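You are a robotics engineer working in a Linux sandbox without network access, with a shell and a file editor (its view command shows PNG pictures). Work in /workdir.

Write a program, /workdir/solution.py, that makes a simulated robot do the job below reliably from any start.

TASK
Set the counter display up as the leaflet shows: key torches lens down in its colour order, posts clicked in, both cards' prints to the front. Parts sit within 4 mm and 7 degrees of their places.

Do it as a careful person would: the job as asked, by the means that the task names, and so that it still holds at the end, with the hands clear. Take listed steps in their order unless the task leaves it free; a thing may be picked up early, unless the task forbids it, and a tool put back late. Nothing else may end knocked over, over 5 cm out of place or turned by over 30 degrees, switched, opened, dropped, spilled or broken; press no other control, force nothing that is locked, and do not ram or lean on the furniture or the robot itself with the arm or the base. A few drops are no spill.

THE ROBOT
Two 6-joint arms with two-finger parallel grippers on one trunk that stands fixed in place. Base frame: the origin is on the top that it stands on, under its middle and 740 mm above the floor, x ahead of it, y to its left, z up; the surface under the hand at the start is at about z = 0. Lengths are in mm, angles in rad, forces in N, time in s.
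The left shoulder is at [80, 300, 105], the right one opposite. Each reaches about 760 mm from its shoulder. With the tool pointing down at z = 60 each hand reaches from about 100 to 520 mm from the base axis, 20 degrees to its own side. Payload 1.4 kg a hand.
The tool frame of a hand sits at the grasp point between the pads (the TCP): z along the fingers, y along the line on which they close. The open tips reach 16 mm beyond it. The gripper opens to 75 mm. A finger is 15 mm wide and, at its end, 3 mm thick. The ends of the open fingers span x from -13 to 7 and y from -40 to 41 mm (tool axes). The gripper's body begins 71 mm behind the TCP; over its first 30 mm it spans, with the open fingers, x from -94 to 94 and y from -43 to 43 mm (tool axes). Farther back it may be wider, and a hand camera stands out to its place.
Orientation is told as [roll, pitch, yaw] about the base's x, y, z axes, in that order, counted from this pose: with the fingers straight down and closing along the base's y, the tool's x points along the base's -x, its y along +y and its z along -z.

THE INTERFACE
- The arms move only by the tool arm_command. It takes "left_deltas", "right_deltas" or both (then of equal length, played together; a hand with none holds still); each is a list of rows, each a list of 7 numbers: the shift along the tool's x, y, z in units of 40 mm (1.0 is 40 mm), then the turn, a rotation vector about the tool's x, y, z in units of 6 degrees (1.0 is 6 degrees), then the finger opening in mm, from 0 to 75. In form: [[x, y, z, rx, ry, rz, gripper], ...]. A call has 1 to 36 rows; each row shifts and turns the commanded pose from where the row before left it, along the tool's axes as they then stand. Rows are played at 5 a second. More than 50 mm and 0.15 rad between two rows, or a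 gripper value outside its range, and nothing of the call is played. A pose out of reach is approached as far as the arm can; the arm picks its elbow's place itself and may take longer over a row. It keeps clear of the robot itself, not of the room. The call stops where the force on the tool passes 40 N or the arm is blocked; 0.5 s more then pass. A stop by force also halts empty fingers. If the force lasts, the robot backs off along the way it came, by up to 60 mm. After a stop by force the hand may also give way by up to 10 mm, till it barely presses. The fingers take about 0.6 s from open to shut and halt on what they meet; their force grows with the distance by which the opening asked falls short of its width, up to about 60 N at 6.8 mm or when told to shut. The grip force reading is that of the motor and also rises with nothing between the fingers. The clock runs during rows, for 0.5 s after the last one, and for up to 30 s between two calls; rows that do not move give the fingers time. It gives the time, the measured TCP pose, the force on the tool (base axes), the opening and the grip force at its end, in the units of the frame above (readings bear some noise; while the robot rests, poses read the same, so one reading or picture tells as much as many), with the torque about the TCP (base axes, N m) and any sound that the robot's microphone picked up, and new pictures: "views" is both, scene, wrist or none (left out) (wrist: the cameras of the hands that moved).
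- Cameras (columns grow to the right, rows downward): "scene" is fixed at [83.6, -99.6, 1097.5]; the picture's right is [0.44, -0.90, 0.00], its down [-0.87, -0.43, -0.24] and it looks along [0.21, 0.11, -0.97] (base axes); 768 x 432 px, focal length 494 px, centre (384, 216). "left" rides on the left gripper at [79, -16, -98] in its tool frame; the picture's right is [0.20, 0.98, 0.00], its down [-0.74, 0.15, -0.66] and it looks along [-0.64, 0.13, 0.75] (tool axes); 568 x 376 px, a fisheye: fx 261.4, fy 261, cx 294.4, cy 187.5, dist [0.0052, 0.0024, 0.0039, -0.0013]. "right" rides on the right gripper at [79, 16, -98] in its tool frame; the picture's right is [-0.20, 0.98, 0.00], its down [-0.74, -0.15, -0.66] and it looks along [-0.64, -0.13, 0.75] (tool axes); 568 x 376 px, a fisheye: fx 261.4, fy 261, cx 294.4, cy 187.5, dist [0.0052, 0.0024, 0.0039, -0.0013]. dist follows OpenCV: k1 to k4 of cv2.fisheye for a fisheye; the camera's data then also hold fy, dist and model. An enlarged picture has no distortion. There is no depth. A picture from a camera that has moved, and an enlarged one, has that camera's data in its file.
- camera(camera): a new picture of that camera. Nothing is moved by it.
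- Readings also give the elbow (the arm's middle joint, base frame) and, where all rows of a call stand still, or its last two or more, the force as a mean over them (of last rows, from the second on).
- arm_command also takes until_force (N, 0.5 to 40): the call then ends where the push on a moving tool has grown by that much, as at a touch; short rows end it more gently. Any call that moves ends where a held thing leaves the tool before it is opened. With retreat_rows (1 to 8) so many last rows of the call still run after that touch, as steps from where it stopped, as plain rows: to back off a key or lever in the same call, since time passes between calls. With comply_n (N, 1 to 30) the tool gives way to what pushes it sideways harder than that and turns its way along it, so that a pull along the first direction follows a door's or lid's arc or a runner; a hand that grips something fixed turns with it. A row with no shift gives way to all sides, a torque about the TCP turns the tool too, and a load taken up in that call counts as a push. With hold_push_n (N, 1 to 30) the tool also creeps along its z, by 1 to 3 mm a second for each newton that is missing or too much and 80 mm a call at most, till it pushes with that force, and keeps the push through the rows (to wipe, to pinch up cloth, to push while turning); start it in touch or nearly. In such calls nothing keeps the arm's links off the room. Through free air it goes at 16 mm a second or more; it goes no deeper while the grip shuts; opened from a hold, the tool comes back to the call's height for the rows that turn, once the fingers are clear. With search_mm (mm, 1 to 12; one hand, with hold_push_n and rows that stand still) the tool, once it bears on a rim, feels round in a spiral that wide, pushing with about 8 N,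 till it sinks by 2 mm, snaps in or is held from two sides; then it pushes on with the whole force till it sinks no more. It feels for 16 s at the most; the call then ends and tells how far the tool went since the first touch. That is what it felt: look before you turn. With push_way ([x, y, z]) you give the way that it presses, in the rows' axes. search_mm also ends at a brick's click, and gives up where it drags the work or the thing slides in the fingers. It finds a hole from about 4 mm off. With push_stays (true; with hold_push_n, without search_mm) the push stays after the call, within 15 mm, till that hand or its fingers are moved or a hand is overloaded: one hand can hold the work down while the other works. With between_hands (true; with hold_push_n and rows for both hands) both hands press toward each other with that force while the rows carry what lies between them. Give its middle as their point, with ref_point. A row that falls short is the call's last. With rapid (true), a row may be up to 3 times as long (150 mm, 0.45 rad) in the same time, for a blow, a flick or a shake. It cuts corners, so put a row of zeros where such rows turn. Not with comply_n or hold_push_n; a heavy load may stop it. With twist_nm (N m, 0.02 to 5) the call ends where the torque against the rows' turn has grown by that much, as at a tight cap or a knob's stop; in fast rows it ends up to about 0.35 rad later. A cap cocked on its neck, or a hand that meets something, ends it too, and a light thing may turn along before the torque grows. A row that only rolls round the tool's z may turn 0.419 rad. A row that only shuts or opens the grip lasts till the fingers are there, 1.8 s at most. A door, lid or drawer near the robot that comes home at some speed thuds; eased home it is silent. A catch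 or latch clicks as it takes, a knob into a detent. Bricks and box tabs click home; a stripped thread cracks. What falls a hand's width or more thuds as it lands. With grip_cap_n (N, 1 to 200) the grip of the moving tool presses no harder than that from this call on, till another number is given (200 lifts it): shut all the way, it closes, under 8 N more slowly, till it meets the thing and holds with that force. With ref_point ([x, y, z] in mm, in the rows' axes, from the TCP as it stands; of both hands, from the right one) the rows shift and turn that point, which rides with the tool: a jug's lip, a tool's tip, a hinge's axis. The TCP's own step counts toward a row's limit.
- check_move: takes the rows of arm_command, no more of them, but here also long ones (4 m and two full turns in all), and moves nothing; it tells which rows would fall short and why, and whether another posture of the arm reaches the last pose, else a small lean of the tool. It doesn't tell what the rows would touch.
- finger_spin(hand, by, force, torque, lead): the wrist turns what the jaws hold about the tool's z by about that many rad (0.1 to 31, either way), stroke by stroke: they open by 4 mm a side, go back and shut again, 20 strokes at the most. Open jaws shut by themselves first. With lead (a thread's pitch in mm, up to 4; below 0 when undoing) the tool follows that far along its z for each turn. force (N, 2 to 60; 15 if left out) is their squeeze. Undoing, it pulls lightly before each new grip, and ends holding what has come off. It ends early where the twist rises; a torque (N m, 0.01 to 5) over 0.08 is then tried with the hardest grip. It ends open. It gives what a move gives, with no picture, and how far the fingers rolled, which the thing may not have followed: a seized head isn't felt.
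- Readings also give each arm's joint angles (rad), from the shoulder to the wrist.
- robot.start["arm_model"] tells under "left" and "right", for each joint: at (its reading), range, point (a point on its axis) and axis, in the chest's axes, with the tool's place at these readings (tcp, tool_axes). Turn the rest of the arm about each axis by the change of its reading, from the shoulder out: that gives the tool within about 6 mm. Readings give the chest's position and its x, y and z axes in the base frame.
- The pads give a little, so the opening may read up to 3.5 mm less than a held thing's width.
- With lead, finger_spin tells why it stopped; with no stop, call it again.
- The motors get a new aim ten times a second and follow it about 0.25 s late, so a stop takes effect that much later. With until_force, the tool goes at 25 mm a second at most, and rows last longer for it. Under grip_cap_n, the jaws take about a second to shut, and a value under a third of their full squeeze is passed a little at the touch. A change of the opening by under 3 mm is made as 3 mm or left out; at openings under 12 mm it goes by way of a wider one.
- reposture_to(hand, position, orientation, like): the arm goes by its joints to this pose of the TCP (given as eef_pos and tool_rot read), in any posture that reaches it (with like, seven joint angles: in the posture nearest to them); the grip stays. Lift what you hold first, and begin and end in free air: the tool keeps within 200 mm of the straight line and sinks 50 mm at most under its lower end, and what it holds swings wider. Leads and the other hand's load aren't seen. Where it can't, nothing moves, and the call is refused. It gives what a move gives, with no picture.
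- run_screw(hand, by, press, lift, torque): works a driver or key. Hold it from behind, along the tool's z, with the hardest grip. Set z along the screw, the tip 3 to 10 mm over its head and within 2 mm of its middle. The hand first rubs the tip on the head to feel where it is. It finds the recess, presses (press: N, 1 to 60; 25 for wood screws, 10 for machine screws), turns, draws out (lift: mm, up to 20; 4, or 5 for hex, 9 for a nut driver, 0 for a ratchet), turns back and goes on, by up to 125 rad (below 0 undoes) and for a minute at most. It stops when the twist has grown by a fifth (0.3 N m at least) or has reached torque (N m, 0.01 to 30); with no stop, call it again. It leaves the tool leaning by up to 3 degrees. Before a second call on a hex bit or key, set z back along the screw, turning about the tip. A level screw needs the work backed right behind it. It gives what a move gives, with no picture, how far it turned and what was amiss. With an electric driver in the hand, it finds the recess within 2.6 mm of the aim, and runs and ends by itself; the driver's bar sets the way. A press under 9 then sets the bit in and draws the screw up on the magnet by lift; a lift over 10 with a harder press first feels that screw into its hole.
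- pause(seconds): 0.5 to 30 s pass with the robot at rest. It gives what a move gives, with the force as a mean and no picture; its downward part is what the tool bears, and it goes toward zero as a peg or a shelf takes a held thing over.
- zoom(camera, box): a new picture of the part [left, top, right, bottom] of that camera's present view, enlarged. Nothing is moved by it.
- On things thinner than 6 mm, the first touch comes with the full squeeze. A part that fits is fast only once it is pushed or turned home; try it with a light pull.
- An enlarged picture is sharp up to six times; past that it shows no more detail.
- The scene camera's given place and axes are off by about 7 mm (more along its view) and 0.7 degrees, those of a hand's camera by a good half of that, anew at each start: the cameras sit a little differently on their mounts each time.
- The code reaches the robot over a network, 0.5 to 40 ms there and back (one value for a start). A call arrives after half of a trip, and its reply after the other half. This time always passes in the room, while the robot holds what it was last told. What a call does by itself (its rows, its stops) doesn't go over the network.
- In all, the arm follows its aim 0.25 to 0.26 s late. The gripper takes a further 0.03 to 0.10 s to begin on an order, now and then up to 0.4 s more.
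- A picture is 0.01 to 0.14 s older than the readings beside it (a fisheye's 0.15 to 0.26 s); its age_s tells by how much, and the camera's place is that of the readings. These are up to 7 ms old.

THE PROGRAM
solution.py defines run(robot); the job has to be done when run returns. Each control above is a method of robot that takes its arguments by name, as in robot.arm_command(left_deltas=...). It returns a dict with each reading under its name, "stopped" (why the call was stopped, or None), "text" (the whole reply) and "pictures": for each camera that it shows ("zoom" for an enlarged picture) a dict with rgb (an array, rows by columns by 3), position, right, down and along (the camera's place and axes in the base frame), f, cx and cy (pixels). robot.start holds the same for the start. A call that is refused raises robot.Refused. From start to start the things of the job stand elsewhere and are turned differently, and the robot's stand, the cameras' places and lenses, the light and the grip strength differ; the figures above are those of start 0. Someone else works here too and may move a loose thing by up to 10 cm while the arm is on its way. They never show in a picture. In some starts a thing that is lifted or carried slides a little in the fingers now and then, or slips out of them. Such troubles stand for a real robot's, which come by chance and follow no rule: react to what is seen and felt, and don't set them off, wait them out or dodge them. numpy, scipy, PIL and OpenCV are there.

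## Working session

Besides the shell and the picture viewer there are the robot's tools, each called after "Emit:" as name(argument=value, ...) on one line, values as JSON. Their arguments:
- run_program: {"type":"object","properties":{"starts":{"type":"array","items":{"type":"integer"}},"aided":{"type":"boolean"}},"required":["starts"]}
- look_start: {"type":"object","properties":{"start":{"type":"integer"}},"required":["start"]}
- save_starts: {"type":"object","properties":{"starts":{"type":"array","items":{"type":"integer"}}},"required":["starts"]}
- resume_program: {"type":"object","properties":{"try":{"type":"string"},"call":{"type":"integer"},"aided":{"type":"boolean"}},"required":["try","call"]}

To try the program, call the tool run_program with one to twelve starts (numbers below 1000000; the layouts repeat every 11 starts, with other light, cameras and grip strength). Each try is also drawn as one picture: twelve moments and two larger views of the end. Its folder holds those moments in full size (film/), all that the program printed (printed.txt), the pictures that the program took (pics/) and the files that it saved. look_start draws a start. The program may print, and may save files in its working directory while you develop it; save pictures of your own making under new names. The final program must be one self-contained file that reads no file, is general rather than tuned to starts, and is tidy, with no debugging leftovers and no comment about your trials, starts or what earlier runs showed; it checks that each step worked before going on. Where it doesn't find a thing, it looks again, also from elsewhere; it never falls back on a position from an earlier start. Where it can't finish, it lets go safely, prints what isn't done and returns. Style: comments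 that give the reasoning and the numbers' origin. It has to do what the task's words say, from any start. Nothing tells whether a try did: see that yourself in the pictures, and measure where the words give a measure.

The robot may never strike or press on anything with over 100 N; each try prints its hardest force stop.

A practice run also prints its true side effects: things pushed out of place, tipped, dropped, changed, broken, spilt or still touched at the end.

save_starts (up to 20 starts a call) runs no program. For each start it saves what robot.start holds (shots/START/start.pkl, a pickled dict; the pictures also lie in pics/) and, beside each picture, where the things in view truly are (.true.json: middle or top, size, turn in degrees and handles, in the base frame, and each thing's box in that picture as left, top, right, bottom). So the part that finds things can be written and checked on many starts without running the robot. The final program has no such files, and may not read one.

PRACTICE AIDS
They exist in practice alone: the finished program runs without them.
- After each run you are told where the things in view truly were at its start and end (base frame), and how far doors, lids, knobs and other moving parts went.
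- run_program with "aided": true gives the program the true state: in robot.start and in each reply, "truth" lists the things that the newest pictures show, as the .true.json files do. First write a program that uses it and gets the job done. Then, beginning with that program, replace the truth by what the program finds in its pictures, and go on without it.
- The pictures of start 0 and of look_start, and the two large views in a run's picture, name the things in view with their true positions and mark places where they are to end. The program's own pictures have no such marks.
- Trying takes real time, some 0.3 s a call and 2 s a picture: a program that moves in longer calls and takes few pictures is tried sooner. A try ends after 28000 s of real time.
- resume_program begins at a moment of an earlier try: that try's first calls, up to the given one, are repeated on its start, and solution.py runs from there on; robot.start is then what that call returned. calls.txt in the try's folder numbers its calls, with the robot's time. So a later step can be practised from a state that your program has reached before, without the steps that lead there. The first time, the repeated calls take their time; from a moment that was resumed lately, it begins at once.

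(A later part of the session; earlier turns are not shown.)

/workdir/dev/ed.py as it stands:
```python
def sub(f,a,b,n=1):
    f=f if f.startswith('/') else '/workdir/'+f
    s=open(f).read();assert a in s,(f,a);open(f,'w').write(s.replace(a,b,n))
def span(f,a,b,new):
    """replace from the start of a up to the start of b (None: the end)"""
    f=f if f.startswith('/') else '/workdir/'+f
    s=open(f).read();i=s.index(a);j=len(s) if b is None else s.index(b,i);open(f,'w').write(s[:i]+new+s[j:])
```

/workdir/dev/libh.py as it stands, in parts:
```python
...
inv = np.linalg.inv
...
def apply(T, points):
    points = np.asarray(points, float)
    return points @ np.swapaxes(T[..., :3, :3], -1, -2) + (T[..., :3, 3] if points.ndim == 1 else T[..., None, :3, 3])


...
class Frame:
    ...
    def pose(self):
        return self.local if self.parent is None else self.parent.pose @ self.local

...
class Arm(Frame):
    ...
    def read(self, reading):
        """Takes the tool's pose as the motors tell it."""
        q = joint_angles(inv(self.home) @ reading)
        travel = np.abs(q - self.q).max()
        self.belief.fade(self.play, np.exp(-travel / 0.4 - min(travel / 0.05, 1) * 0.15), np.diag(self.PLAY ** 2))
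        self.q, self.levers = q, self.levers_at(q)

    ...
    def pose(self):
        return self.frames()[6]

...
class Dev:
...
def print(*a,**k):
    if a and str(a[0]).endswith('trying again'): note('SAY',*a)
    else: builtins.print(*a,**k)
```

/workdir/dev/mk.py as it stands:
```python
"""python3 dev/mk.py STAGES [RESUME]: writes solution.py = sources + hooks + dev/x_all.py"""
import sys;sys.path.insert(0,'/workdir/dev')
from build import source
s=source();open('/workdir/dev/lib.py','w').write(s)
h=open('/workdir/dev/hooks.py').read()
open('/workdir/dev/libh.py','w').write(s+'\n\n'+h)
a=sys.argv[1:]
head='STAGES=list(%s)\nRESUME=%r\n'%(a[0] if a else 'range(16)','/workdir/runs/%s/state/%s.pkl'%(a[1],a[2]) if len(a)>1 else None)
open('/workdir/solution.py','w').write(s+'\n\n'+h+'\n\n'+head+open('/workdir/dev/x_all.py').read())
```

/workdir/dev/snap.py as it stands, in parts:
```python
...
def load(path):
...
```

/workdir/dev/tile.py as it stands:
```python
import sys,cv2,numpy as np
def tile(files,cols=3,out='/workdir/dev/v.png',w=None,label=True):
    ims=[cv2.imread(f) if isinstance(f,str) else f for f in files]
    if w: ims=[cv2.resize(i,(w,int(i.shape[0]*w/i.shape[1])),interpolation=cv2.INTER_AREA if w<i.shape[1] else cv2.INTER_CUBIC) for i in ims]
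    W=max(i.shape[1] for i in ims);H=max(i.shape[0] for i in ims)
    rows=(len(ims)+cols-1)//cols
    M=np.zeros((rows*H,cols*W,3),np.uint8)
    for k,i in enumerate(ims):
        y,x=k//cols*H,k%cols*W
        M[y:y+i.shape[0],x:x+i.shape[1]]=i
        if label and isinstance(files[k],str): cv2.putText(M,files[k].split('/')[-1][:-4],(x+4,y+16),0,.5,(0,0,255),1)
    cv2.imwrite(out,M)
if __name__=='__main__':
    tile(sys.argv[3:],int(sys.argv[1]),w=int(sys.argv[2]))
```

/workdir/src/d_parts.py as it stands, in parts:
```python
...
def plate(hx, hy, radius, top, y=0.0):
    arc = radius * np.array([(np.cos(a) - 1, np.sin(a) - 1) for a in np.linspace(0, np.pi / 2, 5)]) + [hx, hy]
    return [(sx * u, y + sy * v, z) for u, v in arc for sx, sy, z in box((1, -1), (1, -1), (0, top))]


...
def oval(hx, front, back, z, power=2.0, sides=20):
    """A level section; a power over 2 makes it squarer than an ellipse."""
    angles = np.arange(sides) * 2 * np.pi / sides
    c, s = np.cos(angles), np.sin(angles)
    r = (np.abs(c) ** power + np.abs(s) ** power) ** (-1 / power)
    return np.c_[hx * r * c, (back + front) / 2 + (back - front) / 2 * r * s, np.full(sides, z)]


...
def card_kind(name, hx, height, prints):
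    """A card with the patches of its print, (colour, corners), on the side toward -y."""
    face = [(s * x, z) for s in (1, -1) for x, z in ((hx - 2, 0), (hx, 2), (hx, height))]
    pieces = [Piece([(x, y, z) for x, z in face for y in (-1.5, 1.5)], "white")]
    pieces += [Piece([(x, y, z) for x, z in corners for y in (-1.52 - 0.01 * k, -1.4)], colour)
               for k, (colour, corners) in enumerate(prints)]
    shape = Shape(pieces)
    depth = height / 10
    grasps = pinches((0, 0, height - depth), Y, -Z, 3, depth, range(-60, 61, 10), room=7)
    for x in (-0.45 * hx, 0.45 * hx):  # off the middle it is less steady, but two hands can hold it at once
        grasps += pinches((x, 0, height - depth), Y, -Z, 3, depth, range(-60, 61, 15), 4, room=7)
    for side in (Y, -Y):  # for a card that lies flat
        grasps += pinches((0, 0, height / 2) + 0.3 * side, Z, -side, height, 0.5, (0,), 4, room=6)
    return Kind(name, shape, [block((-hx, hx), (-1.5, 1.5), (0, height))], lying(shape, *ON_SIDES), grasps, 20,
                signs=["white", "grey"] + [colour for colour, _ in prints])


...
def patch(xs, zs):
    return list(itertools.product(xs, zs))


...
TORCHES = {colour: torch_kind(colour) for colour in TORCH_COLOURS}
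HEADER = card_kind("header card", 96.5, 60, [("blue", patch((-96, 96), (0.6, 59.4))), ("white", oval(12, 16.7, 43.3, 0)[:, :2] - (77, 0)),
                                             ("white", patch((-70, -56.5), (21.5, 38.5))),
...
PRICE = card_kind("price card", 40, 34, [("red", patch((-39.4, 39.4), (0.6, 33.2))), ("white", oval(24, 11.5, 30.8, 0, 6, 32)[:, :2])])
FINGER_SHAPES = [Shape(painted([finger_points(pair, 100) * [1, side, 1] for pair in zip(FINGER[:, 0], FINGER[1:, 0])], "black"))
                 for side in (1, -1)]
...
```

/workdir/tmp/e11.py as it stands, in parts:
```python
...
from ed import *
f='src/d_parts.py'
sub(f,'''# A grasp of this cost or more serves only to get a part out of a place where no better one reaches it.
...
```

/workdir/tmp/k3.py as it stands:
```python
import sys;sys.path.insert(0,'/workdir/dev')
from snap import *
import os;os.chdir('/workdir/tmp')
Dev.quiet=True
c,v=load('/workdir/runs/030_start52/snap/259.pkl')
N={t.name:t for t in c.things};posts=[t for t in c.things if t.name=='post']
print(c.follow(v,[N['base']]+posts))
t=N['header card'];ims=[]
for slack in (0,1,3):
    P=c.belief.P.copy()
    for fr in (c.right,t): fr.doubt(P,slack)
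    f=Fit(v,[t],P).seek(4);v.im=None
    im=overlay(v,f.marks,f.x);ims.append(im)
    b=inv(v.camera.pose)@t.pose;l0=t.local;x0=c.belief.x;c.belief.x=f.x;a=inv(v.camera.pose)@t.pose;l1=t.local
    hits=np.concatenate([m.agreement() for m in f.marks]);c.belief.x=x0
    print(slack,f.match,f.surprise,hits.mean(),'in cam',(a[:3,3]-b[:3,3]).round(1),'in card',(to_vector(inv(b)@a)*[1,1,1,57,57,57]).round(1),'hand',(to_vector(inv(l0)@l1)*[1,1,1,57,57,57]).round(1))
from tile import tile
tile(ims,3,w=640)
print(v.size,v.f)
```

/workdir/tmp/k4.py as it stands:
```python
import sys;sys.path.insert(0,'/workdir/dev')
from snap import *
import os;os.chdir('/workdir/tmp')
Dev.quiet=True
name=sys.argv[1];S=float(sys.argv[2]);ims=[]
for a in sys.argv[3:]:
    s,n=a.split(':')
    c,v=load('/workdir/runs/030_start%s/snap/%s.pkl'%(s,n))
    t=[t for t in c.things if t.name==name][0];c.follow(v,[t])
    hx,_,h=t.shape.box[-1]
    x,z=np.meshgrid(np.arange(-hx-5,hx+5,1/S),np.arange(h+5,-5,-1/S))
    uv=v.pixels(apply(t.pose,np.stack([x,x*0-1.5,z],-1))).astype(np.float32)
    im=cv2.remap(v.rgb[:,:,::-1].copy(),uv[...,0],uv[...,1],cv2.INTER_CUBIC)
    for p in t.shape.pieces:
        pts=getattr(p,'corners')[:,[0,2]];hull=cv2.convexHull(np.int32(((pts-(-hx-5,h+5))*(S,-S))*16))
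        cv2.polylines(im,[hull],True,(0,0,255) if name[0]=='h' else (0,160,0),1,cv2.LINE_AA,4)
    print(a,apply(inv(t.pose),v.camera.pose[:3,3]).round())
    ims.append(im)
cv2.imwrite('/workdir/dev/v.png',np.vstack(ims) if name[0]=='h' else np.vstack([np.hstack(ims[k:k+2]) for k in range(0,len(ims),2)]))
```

View /workdir/dev/v.png

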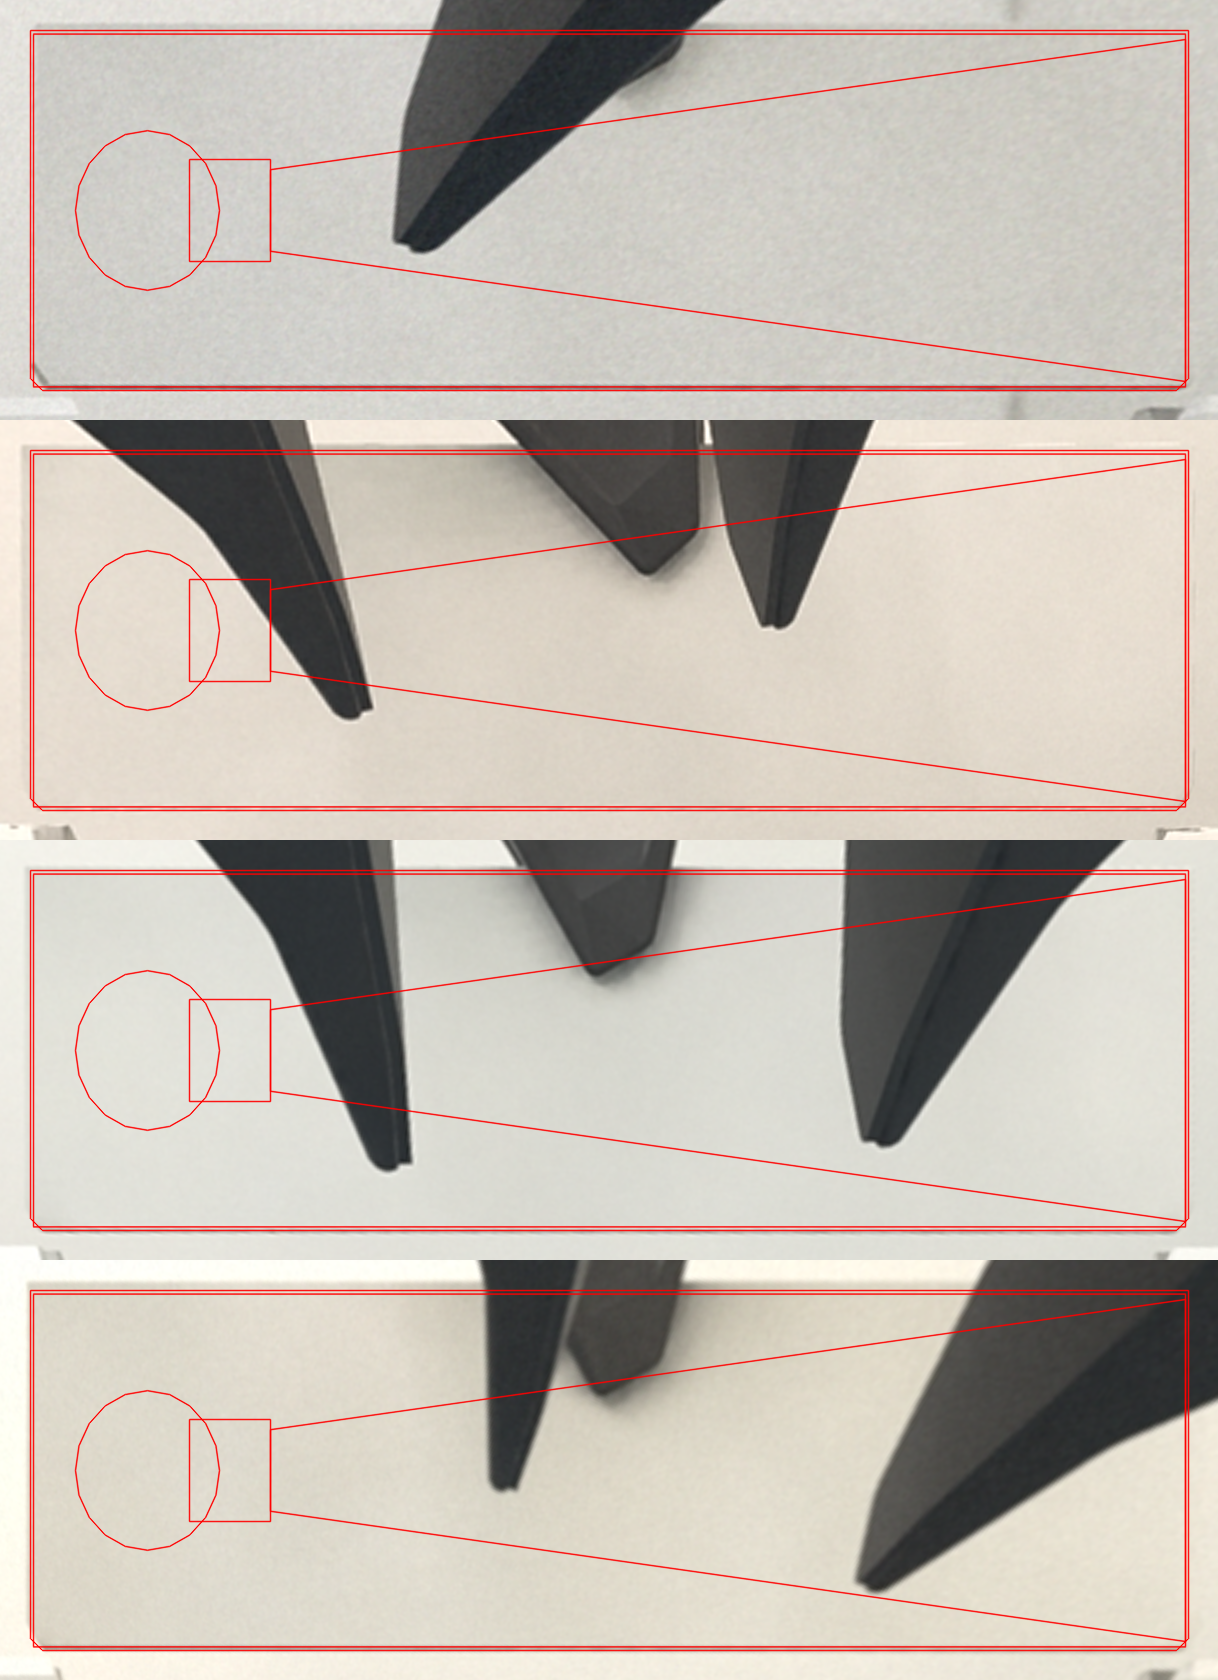

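```bash
cd /workdir && cat > tmp/k5.py <<'EOF'
import sys,glob;sys.path.insert(0,'/workdir/dev')
from snap import *
import re
for name in ('header card','price card'):
  for d in sorted(glob.glob('/workdir/runs/03*'))+sorted(glob.glob('/workdir/runs/029*')):
    L_=open(d+'/log.txt').read().split('\n');on=False;ns=[]
    for l in L_:
        if 'PLAN '+name in l and 'set in' in l: on=True
        if '> let_go' in l: on=False
        if on and ' fit ' in l and name in l:
            n=int(l[1:].split()[0])
            if n not in ns: ns.append(n)
    for n in ns[1:2]:
        c,v=load(d+'/snap/%03d.pkl'%n);t=[t for t in c.things if t.name==name][0]
        print(name,d[-11:],n,Dev.cam,apply(inv(t.pose),v.camera.pose[:3,3]).round())
EOF
python3 tmp/k5.py
```

```text
header card 030_start42 256 right [ 201. -136.   89.]
header card 030_start43 282 left [-177.  274.  -63.]
header card 030_start44 265 left [106. 318. -20.]
header card 030_start45 256 left [ 43. 259.   8.]
header card 030_start46 240 left [  0. 293. -28.]
header card 030_start47 238 left [-58. 202. -41.]
header card 030_start48 247 left [ 30. 231. -29.]
header card 030_start49 257 left [-143. -308.   22.]
header card 030_start51 247 left [  9. 271.  15.]
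header card 030_start52 259 left [-196. -203.   55.]
header card 029_start32 309 left [-53. 192. -55.]
header card 029_start33 255 left [156. 266.  73.]
header card 029_start34 227 left [ 30. 235.  39.]
header card 029_start38 241 left [ -65. -319.   -0.]
header card 029_start39 294 left [ -20. -255.  -21.]
header card 029_start40 235 left [-106.  304.  -64.]
price card 030_start42 288 left [-233.  -94.  233.]
price card 030_start43 314 left [-14. 316.  98.]
price card 030_start44 297 left [  7. 135. 299.]
price card 030_start45 293 left [-14. 324.  86.]
price card 030_start46 272 left [-37. 295. 129.]
price card 030_start47 271 left [-31. 285. 155.]
price card 030_start48 285 left [ 49. 303. 124.]
price card 030_start49 289 left [ -91. -286.  104.]
price card 030_start51 279 left [-93. 304.  94.]
price card 029_start32 342 left [ 69. 300. 128.]
price card 029_start33 287 left [ 38. 151. 300.]
price card 029_start34 269 left [-27. 301. 110.]
price card 029_start38 274 left [-159. -292.  112.]
price card 029_start39 336 left [ -96. -330.   87.]
price card 029_start40 267 left [ -9. 310. 146.]
```

```bash
cd /workdir && sed -i "s#'/workdir/runs/030_start%s/snap/%s.pkl'%(s,n)#'/workdir/runs/%s/snap/%s.pkl'%(s,n)#" tmp/k4.py && python3 tmp/k4.py "header card" 6 030_start49:259 029_start38:243 029_start39:296 && cp dev/v.png tmp/h.png && python3 tmp/k4.py "price card" 9 030_start49:289 029_start38:274 029_start39:336 030_start42:288
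```

```text
030_start49:259 [-146. -309.   25.]
029_start38:243 [ -65. -321.    4.]
029_start39:296 [ -19. -259.  -17.]
030_start49:289 [ -91. -285.  103.]
029_start38:274 [-161. -291.  112.]
029_start39:336 [ -98. -330.   88.]
030_start42:288 [-233.  -92.  232.]
```

View /workdir/tmp/h.png

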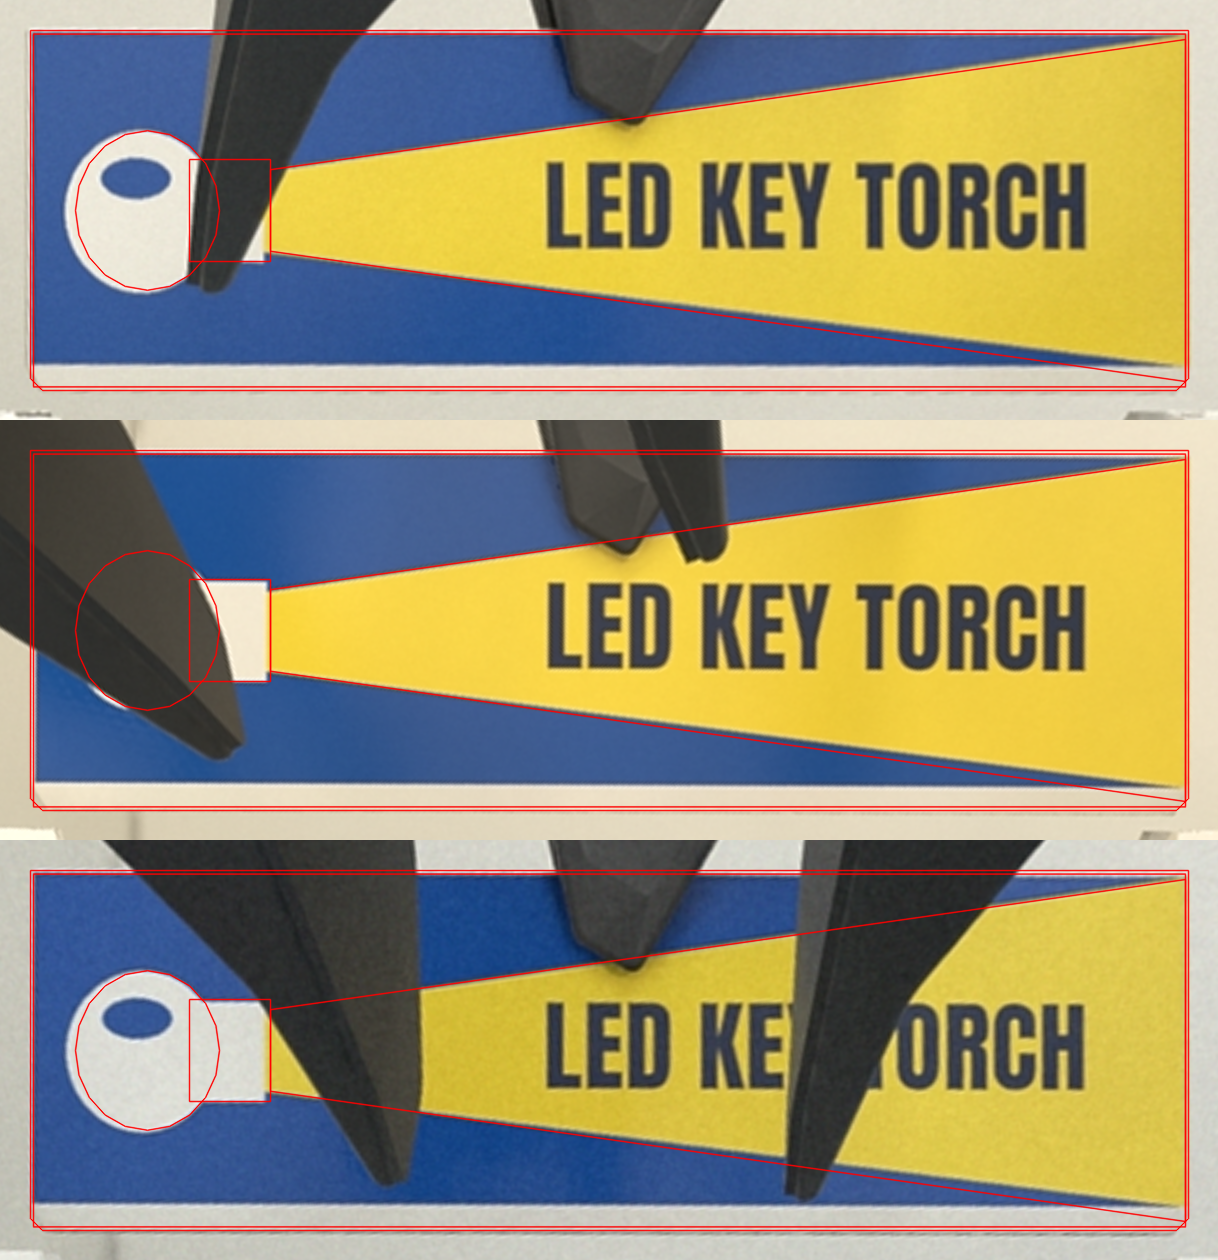

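View /workdir/dev/v.png

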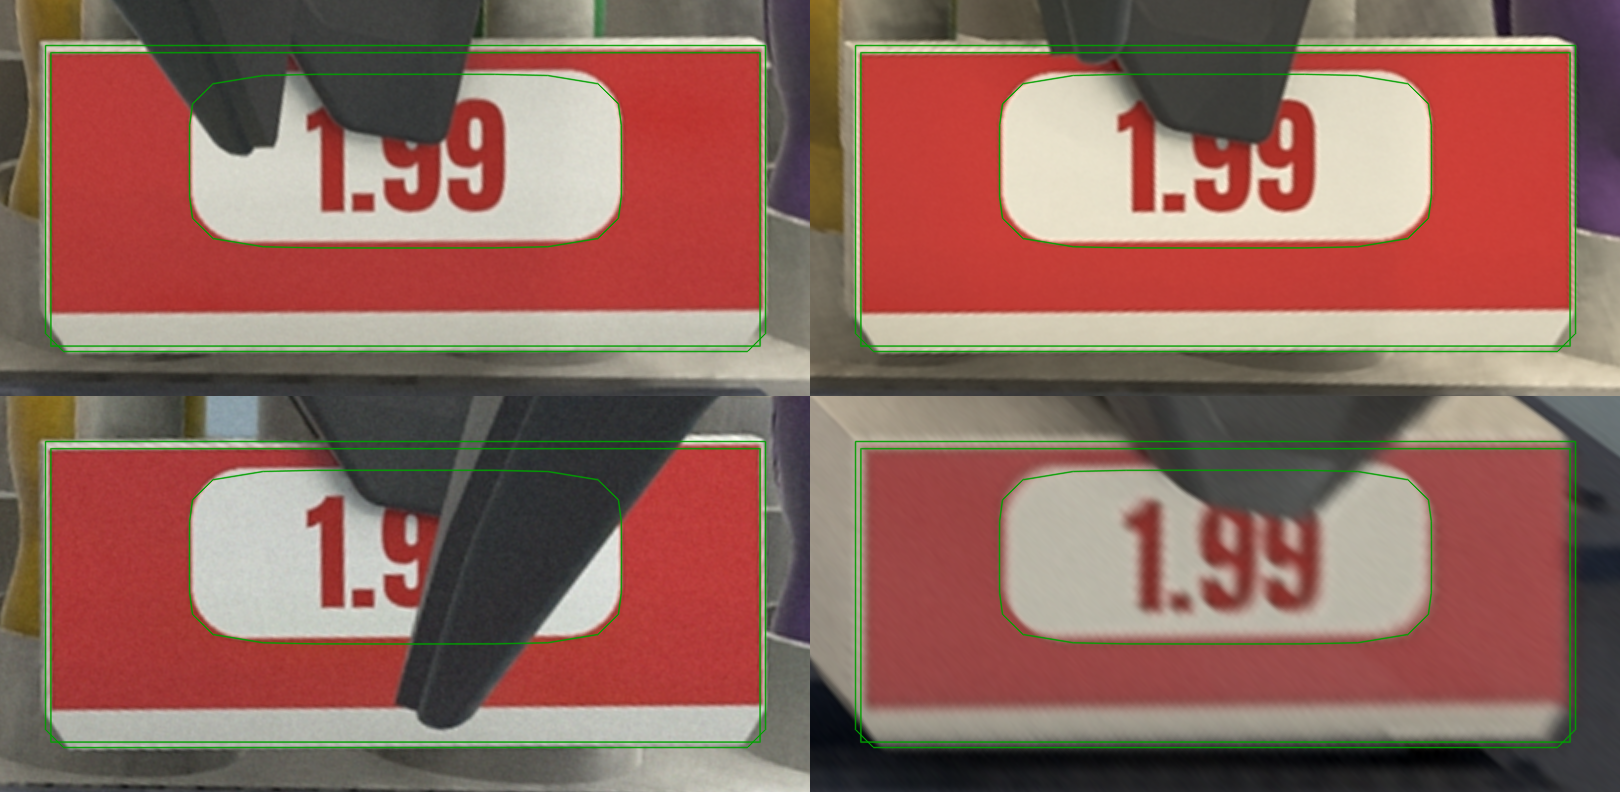

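```bash
cd /workdir && python3 - <<'EOF'
import sys;sys.path.insert(0,'/workdir/dev')
from ed import *
span('src/d_parts.py','HEADER = card_kind','FINGER_SHAPES','''HEADER = card_kind("header card", 96.5, 60, [("blue", patch((-96, 96), (4.5, 59.5))), ("white", oval(13.6, 16.4, 43.6, 0)[:, :2] - (76.9, 0)),
                                             ("white", patch((-70, -57), (21.5, 38.5))),
                                             ("yellow", patch([-57], (23.2, 36.8)) + patch([96], (4.5, 59.5)))])
PRICE = card_kind("price card", 40, 34, [("red", patch((-39.4, 39.4), (4.5, 33.3))), ("white", np.array(plate(23.9, 9.5, 6.5, 0, 21.8))[:, :2])])
''')
sub('src/d_parts.py','((hx - 2, 0), (hx, 2), (hx, height))','((hx - 2.5, 0), (hx, 4), (hx, height))')
EOF
python3 dev/mk.py; python3 tmp/k3.py; for f in runs/0{29,30}*/log.txt; do grep -n "SAY.*has left" $f | cut -d: -f1 | while read n; do echo "== $f"; head -$n $f | grep -v " fit " | tail -9 | cut -c1-150; tail -n +$n $f | grep -m1 " rec .*True" | cut -c1-150; done; done
```

```text
True
0 0.9375093204289843 7.067880480899374 0.9618768328445748 in cam [1.8 0.6 0.5] in card [0.5 0.7 1.8 0.3 0.4 0.3] hand [0.3 0.1 1.3 0.1 0.3 0. ]
1 0.9619783180401713 1.446980982844675 0.9791666666666666 in cam [2.  0.8 2. ] in card [1.5 1.9 1.7 0.1 0.6 0. ] hand [ 1.1  0.   1.4 -0.1  0.6  0.1]
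3 0.9539508503609861 0.3952667482446359 0.9732142857142857 in cam [2.  0.9 2.9] in card [ 2.1  2.5  1.6 -0.1  0.6 -0.2] hand [ 1.8 -0.2  1.3 -0.4  0.6 -0.1]
[568 568] 763.7
== runs/029_start35/log.txt
[113 c254 480s]     glide left (391 -11 21 | 180 9 179) miss [0.3 0.4 0.4] 0.1 F [6.0, -4.4, 1.1] open 41.2
[113 c256 483s]     glide left (392 -11 51 | -180 9 179) miss [ 0.9  1.2 -0.5] 0.2 F [6.5, -5.9, 1.6] open 25.3
[114 c257 485s]   UNSEEN red torch
[114 c257 485s] STATE 257
[114 c257 486s] PLAN red torch left hand over cost 4.9 at (385 -10 41 | 101 -75 77) 
[114 c257 486s] > hand_over left
[114 c258 489s]   >> arm_command stopped in row 12 (left hand): the held thing left the tool; the commanded pose is now the measured one ['heard: thud
[114 c258 489s] < hand_over TROUBLE the red torch has left the left hand
[114 c258 489s] SAY the red torch has left the left hand; trying again
[116 c261 494s]   rec scene red torch [230.  95.  11.] True match 0.96 colour 0.83 (199 91 13 | 101 75 110)
== runs/030_start43/log.txt
[74 c107 286s]     glide right (102 -488 52 | 180 12 39) miss [0.1 0.3 1.3] 0.3 F [-0.3, 0.0, 1.8] open 43.4
[75 c109 288s]     glide right (104 -486 28 | 180 12 39) miss [ 0.2  0.1 -0. ] 0.6 F [-0.9, 0.2, 2.4] open 43.4
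[75 c111 290s]     glide right (104 -485 56 | -180 12 39) miss [-0.4  2.2 -2.1] 0.2 F [0.6, 0.2, -1.3] open 33.1
[76 c112 292s] STATE 112
[76 c112 293s] PLAN low step right set in cost 0.0 at (79 -478 27 | 0 -0 159) 
[76 c112 293s] > set_in right
[76 c113 296s]   >> arm_command stopped in row 15 (right hand): the held thing left the tool; the commanded pose is now the measured one ['stopped in 
[76 c113 296s] < set_in TROUBLE the low step has left the right hand
[76 c113 296s] SAY the low step has left the right hand; trying again
[78 c116 301s]   rec scene low step [ 231. -457.   12.] True match 0.92 colour 0.96 (228 -452 -0 | -0 -0 38)
== runs/030_start43/log.txt
[102 c180 397s] PLAN green torch left take cost 5.5 at (238 -24 13 | 101 -75 73) (8 2 5 | 0 78 -165)
[102 c180 397s] > take left green torch
[102 c180 397s] > grip left green torch
[103 c183 402s]     glide left (247 -25 45 | -180 9 174) miss [ 0.7  1.1 -0.3] 0.1 F [1.6, -0.6, 1.3] open 41.0
[104 c185 404s]     glide left (243 -24 21 | -180 9 174) miss [-0.7 -1.1  3.2] 0.4 F [2.1, -2.3, 1.5] open 41.0
[104 c186 405s]     glide left (243 -24 21 | -180 9 174) miss [ 0.2  0.4 -0.5] 0.2 F [-0.1, 0.8, 0.8] open 41.0
[104 c188 407s]   >> arm_command stopped in row 4 (left hand): the held thing left the tool; the commanded pose is now the measured one ['stopped in r
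[104 c188 407s] < take TROUBLE the green torch has left the left hand
[104 c188 407s] SAY the green torch has left the left hand; trying again
[106 c191 412s]   rec scene green torch [250. -20.  11.] True match 0.97 colour 0.89 (220 -16 13 | 101 -75 70)
== runs/030_start43/log.txt
[139 c282 554s]     glide left (367 -16 45 | -180 9 -180) miss [-0.4  0.  -0.7] 0.2 F [1.6, -0.3, 1.8] open 41.3
[140 c284 556s]     glide left (362 -16 21 | -180 9 -180) miss [ 0.3 -0.1 -1.5] 0.2 F [2.1, -1.9, 0.0] open 41.3
[140 c286 559s]     glide left (362 -16 48 | 180 9 -180) miss [-0.3  1.2 -0.3] 0.3 F [-2.0, 1.9, -0.8] open 25.3
[141 c287 560s] STATE 287
[141 c287 561s] PLAN red torch left hand over cost 5.5 at (356 -15 43 | 103 -75 77) 
[141 c287 561s] > hand_over left
[141 c288 563s]   >> arm_command stopped in row 11 (left hand): the held thing left the tool; the commanded pose is now the measured one ['stopped in 
[141 c288 563s] < hand_over TROUBLE the red torch has left the left hand
[141 c288 563s] SAY the red torch has left the left hand; trying again
[151 c300 579s]   rec right red torch [305.  64.  11.] True match 0.98 colour 0.77 (330 77 13 | 101 -75 -67)
== runs/030_start50/log.txt
[254 c671 1286s] > take right header card
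[254 c671 1286s] > grip right header card
[255 c674 1303s]     glide right (478 -539 86 | 180 40 -135) miss [ 0.3 -0.2 -3.2] 0.5 F [4.0, -5.3, 1.3] open 16.9
[255 c675 1303s]     glide right (478 -539 86 | 180 40 -135) miss [ 0.  -0.9 -1.4] 0.3 F [0.7, -1.2, -0.8] open 16.9
[256 c677 1311s]     glide right (490 -528 67 | -180 40 -135) miss [ 1.3 -0.4  0.6] 0.3 F [3.3, -4.2, 0.9] open 16.9
[256 c678 1311s]     glide right (490 -528 67 | -180 40 -135) miss [-0.4  0.  -0.6] 0.2 F [4.4, -4.1, 1.1] open 16.9
[256 c680 1313s]   >> arm_command stopped in row 4 (right hand): the held thing left the tool; the commanded pose is now the measured one ['stopped in
[256 c680 1313s] < take TROUBLE the header card has left the right hand
[256 c680 1313s] SAY the header card has left the right hand; trying again
[265 c690 1330s]   rec scene header card [ 622. -257.    2.] True match 0.72 colour 0.61 (617 -289 2 | 90 0 177)
== runs/030_start51/log.txt
[128 c306 566s]     glide left (301 -49 21 | 180 9 155) miss [-0.2 -0.1  0.4] 0.2 F [1.3, -1.3, 0.1] open 41.1
[128 c308 568s]     glide left (300 -49 51 | 180 9 155) miss [-0.4  0.3 -2.7] 0.6 F [0.0, 1.2, -0.9] open 26.3
[129 c309 570s]   UNSEEN yellow torch
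[129 c309 570s] STATE 309
[129 c309 570s] PLAN yellow torch left hand over cost 4.9 at (296 -47 42 | 102 -75 54) 
[129 c309 570s] > hand_over left
[129 c310 571s]   >> arm_command stopped in row 1 (left hand): the held thing left the tool; the commanded pose is now the measured one ['stopped in r
[129 c310 571s] < hand_over TROUBLE the yellow torch has left the left hand
[129 c310 571s] SAY the yellow torch has left the left hand; trying again
[131 c313 580s]   rec scene yellow torch [307. -46.  11.] True match 0.97 colour 0.63 (278 -31 13 | 101 -75 55)
```

```bash
cd /workdir && python3 dev/tile.py 2 600 runs/030_start50/look/{265,258}.jpg && grep -n "leaflet" runs/030_start50/log.txt | head -12 | cut -c1-170; sed -n 1,183p src/a_geom.py
```

```text
9:[5 c12 28s]   rec scene leaflet [ 574. -173.   37.] True match 0.84 colour 0.55 (545 -73 -0 | 0 -0 -93)
69:[61 c77 236s] > read_leaflet
70:[62 c78 238s]   fit scene leaflet match 0.84 surprise 1 n 255 moved 4.0/1.1
71:[64 c81 242s]   fit right leaflet match 0.65 surprise 0 n 316 moved 5.0/0.3
73:[64 c81 242s] leaflet True (535 -72 0 | 0 -0 -93) 
996:[269 c707 1415s] leaflet True (535 -70 0 | 0 -0 -93) 
import contextlib
import itertools
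import time

import cv2
import numpy as np
from scipy import ndimage
from scipy.linalg import block_diag
from scipy.sparse.csgraph import dijkstra
from scipy.spatial import ConvexHull
from scipy.spatial.transform import Rotation

# ----------------------------------------------------------------------------
# Poses (4 x 4 matrices; mm and rad) and solids
# ----------------------------------------------------------------------------
DEG = np.pi / 180
X, Y, Z = np.eye(3)
inv = np.linalg.inv
norm = np.linalg.norm


class Trouble(Exception):
    """A step did not work out; the message tells what was seen or felt."""


class NoWay(Trouble):
    """No free and reachable motion was found; nothing has moved."""


def shift(x=0.0, y=0.0, z=0.0):
    T = np.eye(4)
    T[:3, 3] = x, y, z
    return T


def turn(x=0.0, y=0.0, z=0.0):
    """Rotation by the vector (x, y, z)."""
    T = np.eye(4)
    T[:3, :3] = cv2.Rodrigues(np.array([x, y, z], float))[0]
    return T


def spin(axis, angle):
    """Rotations about axis 0, 1 or 2, for an array of angles."""
    T = np.zeros(np.shape(angle) + (4, 4))
    i, j = (axis + 1) % 3, (axis + 2) % 3
    T[..., axis, axis] = T[..., 3, 3] = 1
    T[..., i, i] = T[..., j, j] = np.cos(angle)
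    T[..., j, i] = np.sin(angle)
    T[..., i, j] = -T[..., j, i]
    return T


def moved(T, by):
    """The poses T, shifted in the room's axes."""
    T = T + np.zeros(np.shape(by)[:-1] + (1, 1))
    T[..., :3, 3] += by
    return T


def on_table(x, y, yaw):
    return moved(spin(2, yaw), np.stack([x, y, 0 * x], -1))


def yaw_of(T):
    return np.arctan2(T[..., 1, 0], T[..., 0, 0])


def from_vector(d):
    T = turn(*d[3:])
    T[:3, 3] = d[:3]
    return T


def to_vector(T):
    return np.r_[T[:3, 3], Rotation.from_matrix(T[:3, :3]).as_rotvec()]


def from_axes(y, z, at):
    """The poses with these y and z axes and origins."""
    y, z, at = np.broadcast_arrays(y, z, at)
    T = np.zeros(y.shape[:-1] + (4, 4))
    T[..., :3, :] = np.stack([np.cross(y, z), y, z, at], -1)
    T[..., 3, 3] = 1
    return T


def between(A, B, t):
    """The pose a part t of the way from A to B, on a straight line."""
    return A @ from_vector(t * to_vector(inv(A) @ B))


def apart(A, B):
    """Distance and angle between two poses."""
    d = to_vector(inv(A) @ B)
    return norm(d[:3]), norm(d[3:])


def apply(T, points):
    points = np.asarray(points, float)
    return points @ np.swapaxes(T[..., :3, :3], -1, -2) + (T[..., :3, 3] if points.ndim == 1 else T[..., None, :3, 3])


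def unit(v):
    return v / np.maximum(norm(v, axis=-1, keepdims=True), 1e-12)


def twist_map(T):
    """Takes a small step in a frame's own axes to a twist in the room's."""
    R, (x, y, z) = T[:3, :3], T[:3, 3]
    M = np.zeros((6, 6))
    M[:3, :3] = M[3:, 3:] = R
    M[:3, 3:] = np.array([[0, -z, y], [z, 0, -x], [-y, x, 0]]) @ R
    return M


def box(xs, ys, zs):
    return np.array(list(itertools.product(xs, ys, zs)), float)


class Piece:
    """A convex solid of one colour: its planes, and its edges with their two faces."""

    def __init__(self, corners, colour):
        self.corners, self.colour = np.array(corners, float), colour
        hull = ConvexHull(self.corners)
        eq = hull.equations
        self.planes = eq[np.unique(eq.round(4) + 0.0, axis=0, return_index=True)[1]]
        a, k = np.nonzero((hull.neighbors > np.arange(len(eq))[:, None])
                          & ((eq[:, None, :3] * eq[hull.neighbors, :3]).sum(2) < 0.99999))
        self.edges = np.c_[hull.simplices[a, (k + 1) % 3], hull.simplices[a, (k + 2) % 3]]
        self.faces = np.stack([eq[a], eq[hull.neighbors[a, k]]], 1)


class Shape:
    """What a camera sees of a thing: a union of convex pieces. A smooth one shows only its outline."""

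    def __init__(self, pieces, smooth=False):
        self.pieces, self.smooth = pieces, smooth
        self.corners = np.vstack([p.corners for p in pieces])
        self.first = np.cumsum([0] + [len(p.corners) for p in pieces])[:-1]
        self.edges = np.vstack([p.edges + k for p, k in zip(pieces, self.first)])
        self.faces = np.vstack([p.faces for p in pieces])
        self.box = box(*zip(self.corners.min(0), self.corners.max(0)))
        self.centre = self.box.mean(0)


def block(xs, ys, zs, radius=0.0):
    """What a hand may bump into: a box with rounded upright edges, as (pose, half sizes and radius)."""
    spans = np.array([xs, ys, zs], float)
    return shift(*spans.mean(1)), np.r_[np.abs(spans[:, 1] - spans[:, 0]) / 2, radius]


def placed(T, blocks):
    return [(T @ pose, size) for pose, size in blocks]


class Obstacles:
    """Distances from balls to a set of blocks and to the table."""

    def __init__(self, blocks, floor=0.0):
        self.to_block = inv(np.array([b[0] for b in blocks])).astype(np.float32)
        self.size = np.array([b[1] for b in blocks], np.float32)
        self.floor = floor

    def distances(self, points, which=slice(None)):
        T, size = self.to_block[which], self.size[which].T[:, :, None]
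        local = np.abs(T[:, :3, :3] @ points.T.astype(np.float32) + T[:, :3, 3:])
        x, y = local[:, 0] - size[0] + size[3], local[:, 1] - size[1] + size[3]
        side = np.hypot(np.maximum(x, 0), np.maximum(y, 0)) + np.minimum(np.maximum(x, y), 0) - size[3]
        end = local[:, 2] - size[2]
        return np.hypot(np.maximum(side, 0), np.maximum(end, 0)) + np.minimum(np.maximum(side, end), 0)

    def clearance(self, centres, radii, far=40.0):
        """For each set of balls (sets x balls x 3): the least gap, up to far."""
        gap = np.minimum((centres[..., 2] - radii).min(1) - self.floor, far)
        middle = centres.mean(1)
        extent = (norm(centres - middle[:, None], axis=2) + radii).max(1)
        near = self.distances(middle) - extent < far
        for k in np.flatnonzero(near.any(1)):
            d = self.distances(centres[near[k]].reshape(-1, 3), slice(k, k + 1)).reshape(-1, centres.shape[1])
            gap[near[k]] = np.minimum(gap[near[k]], (d - radii).min(1))
        return gap
```

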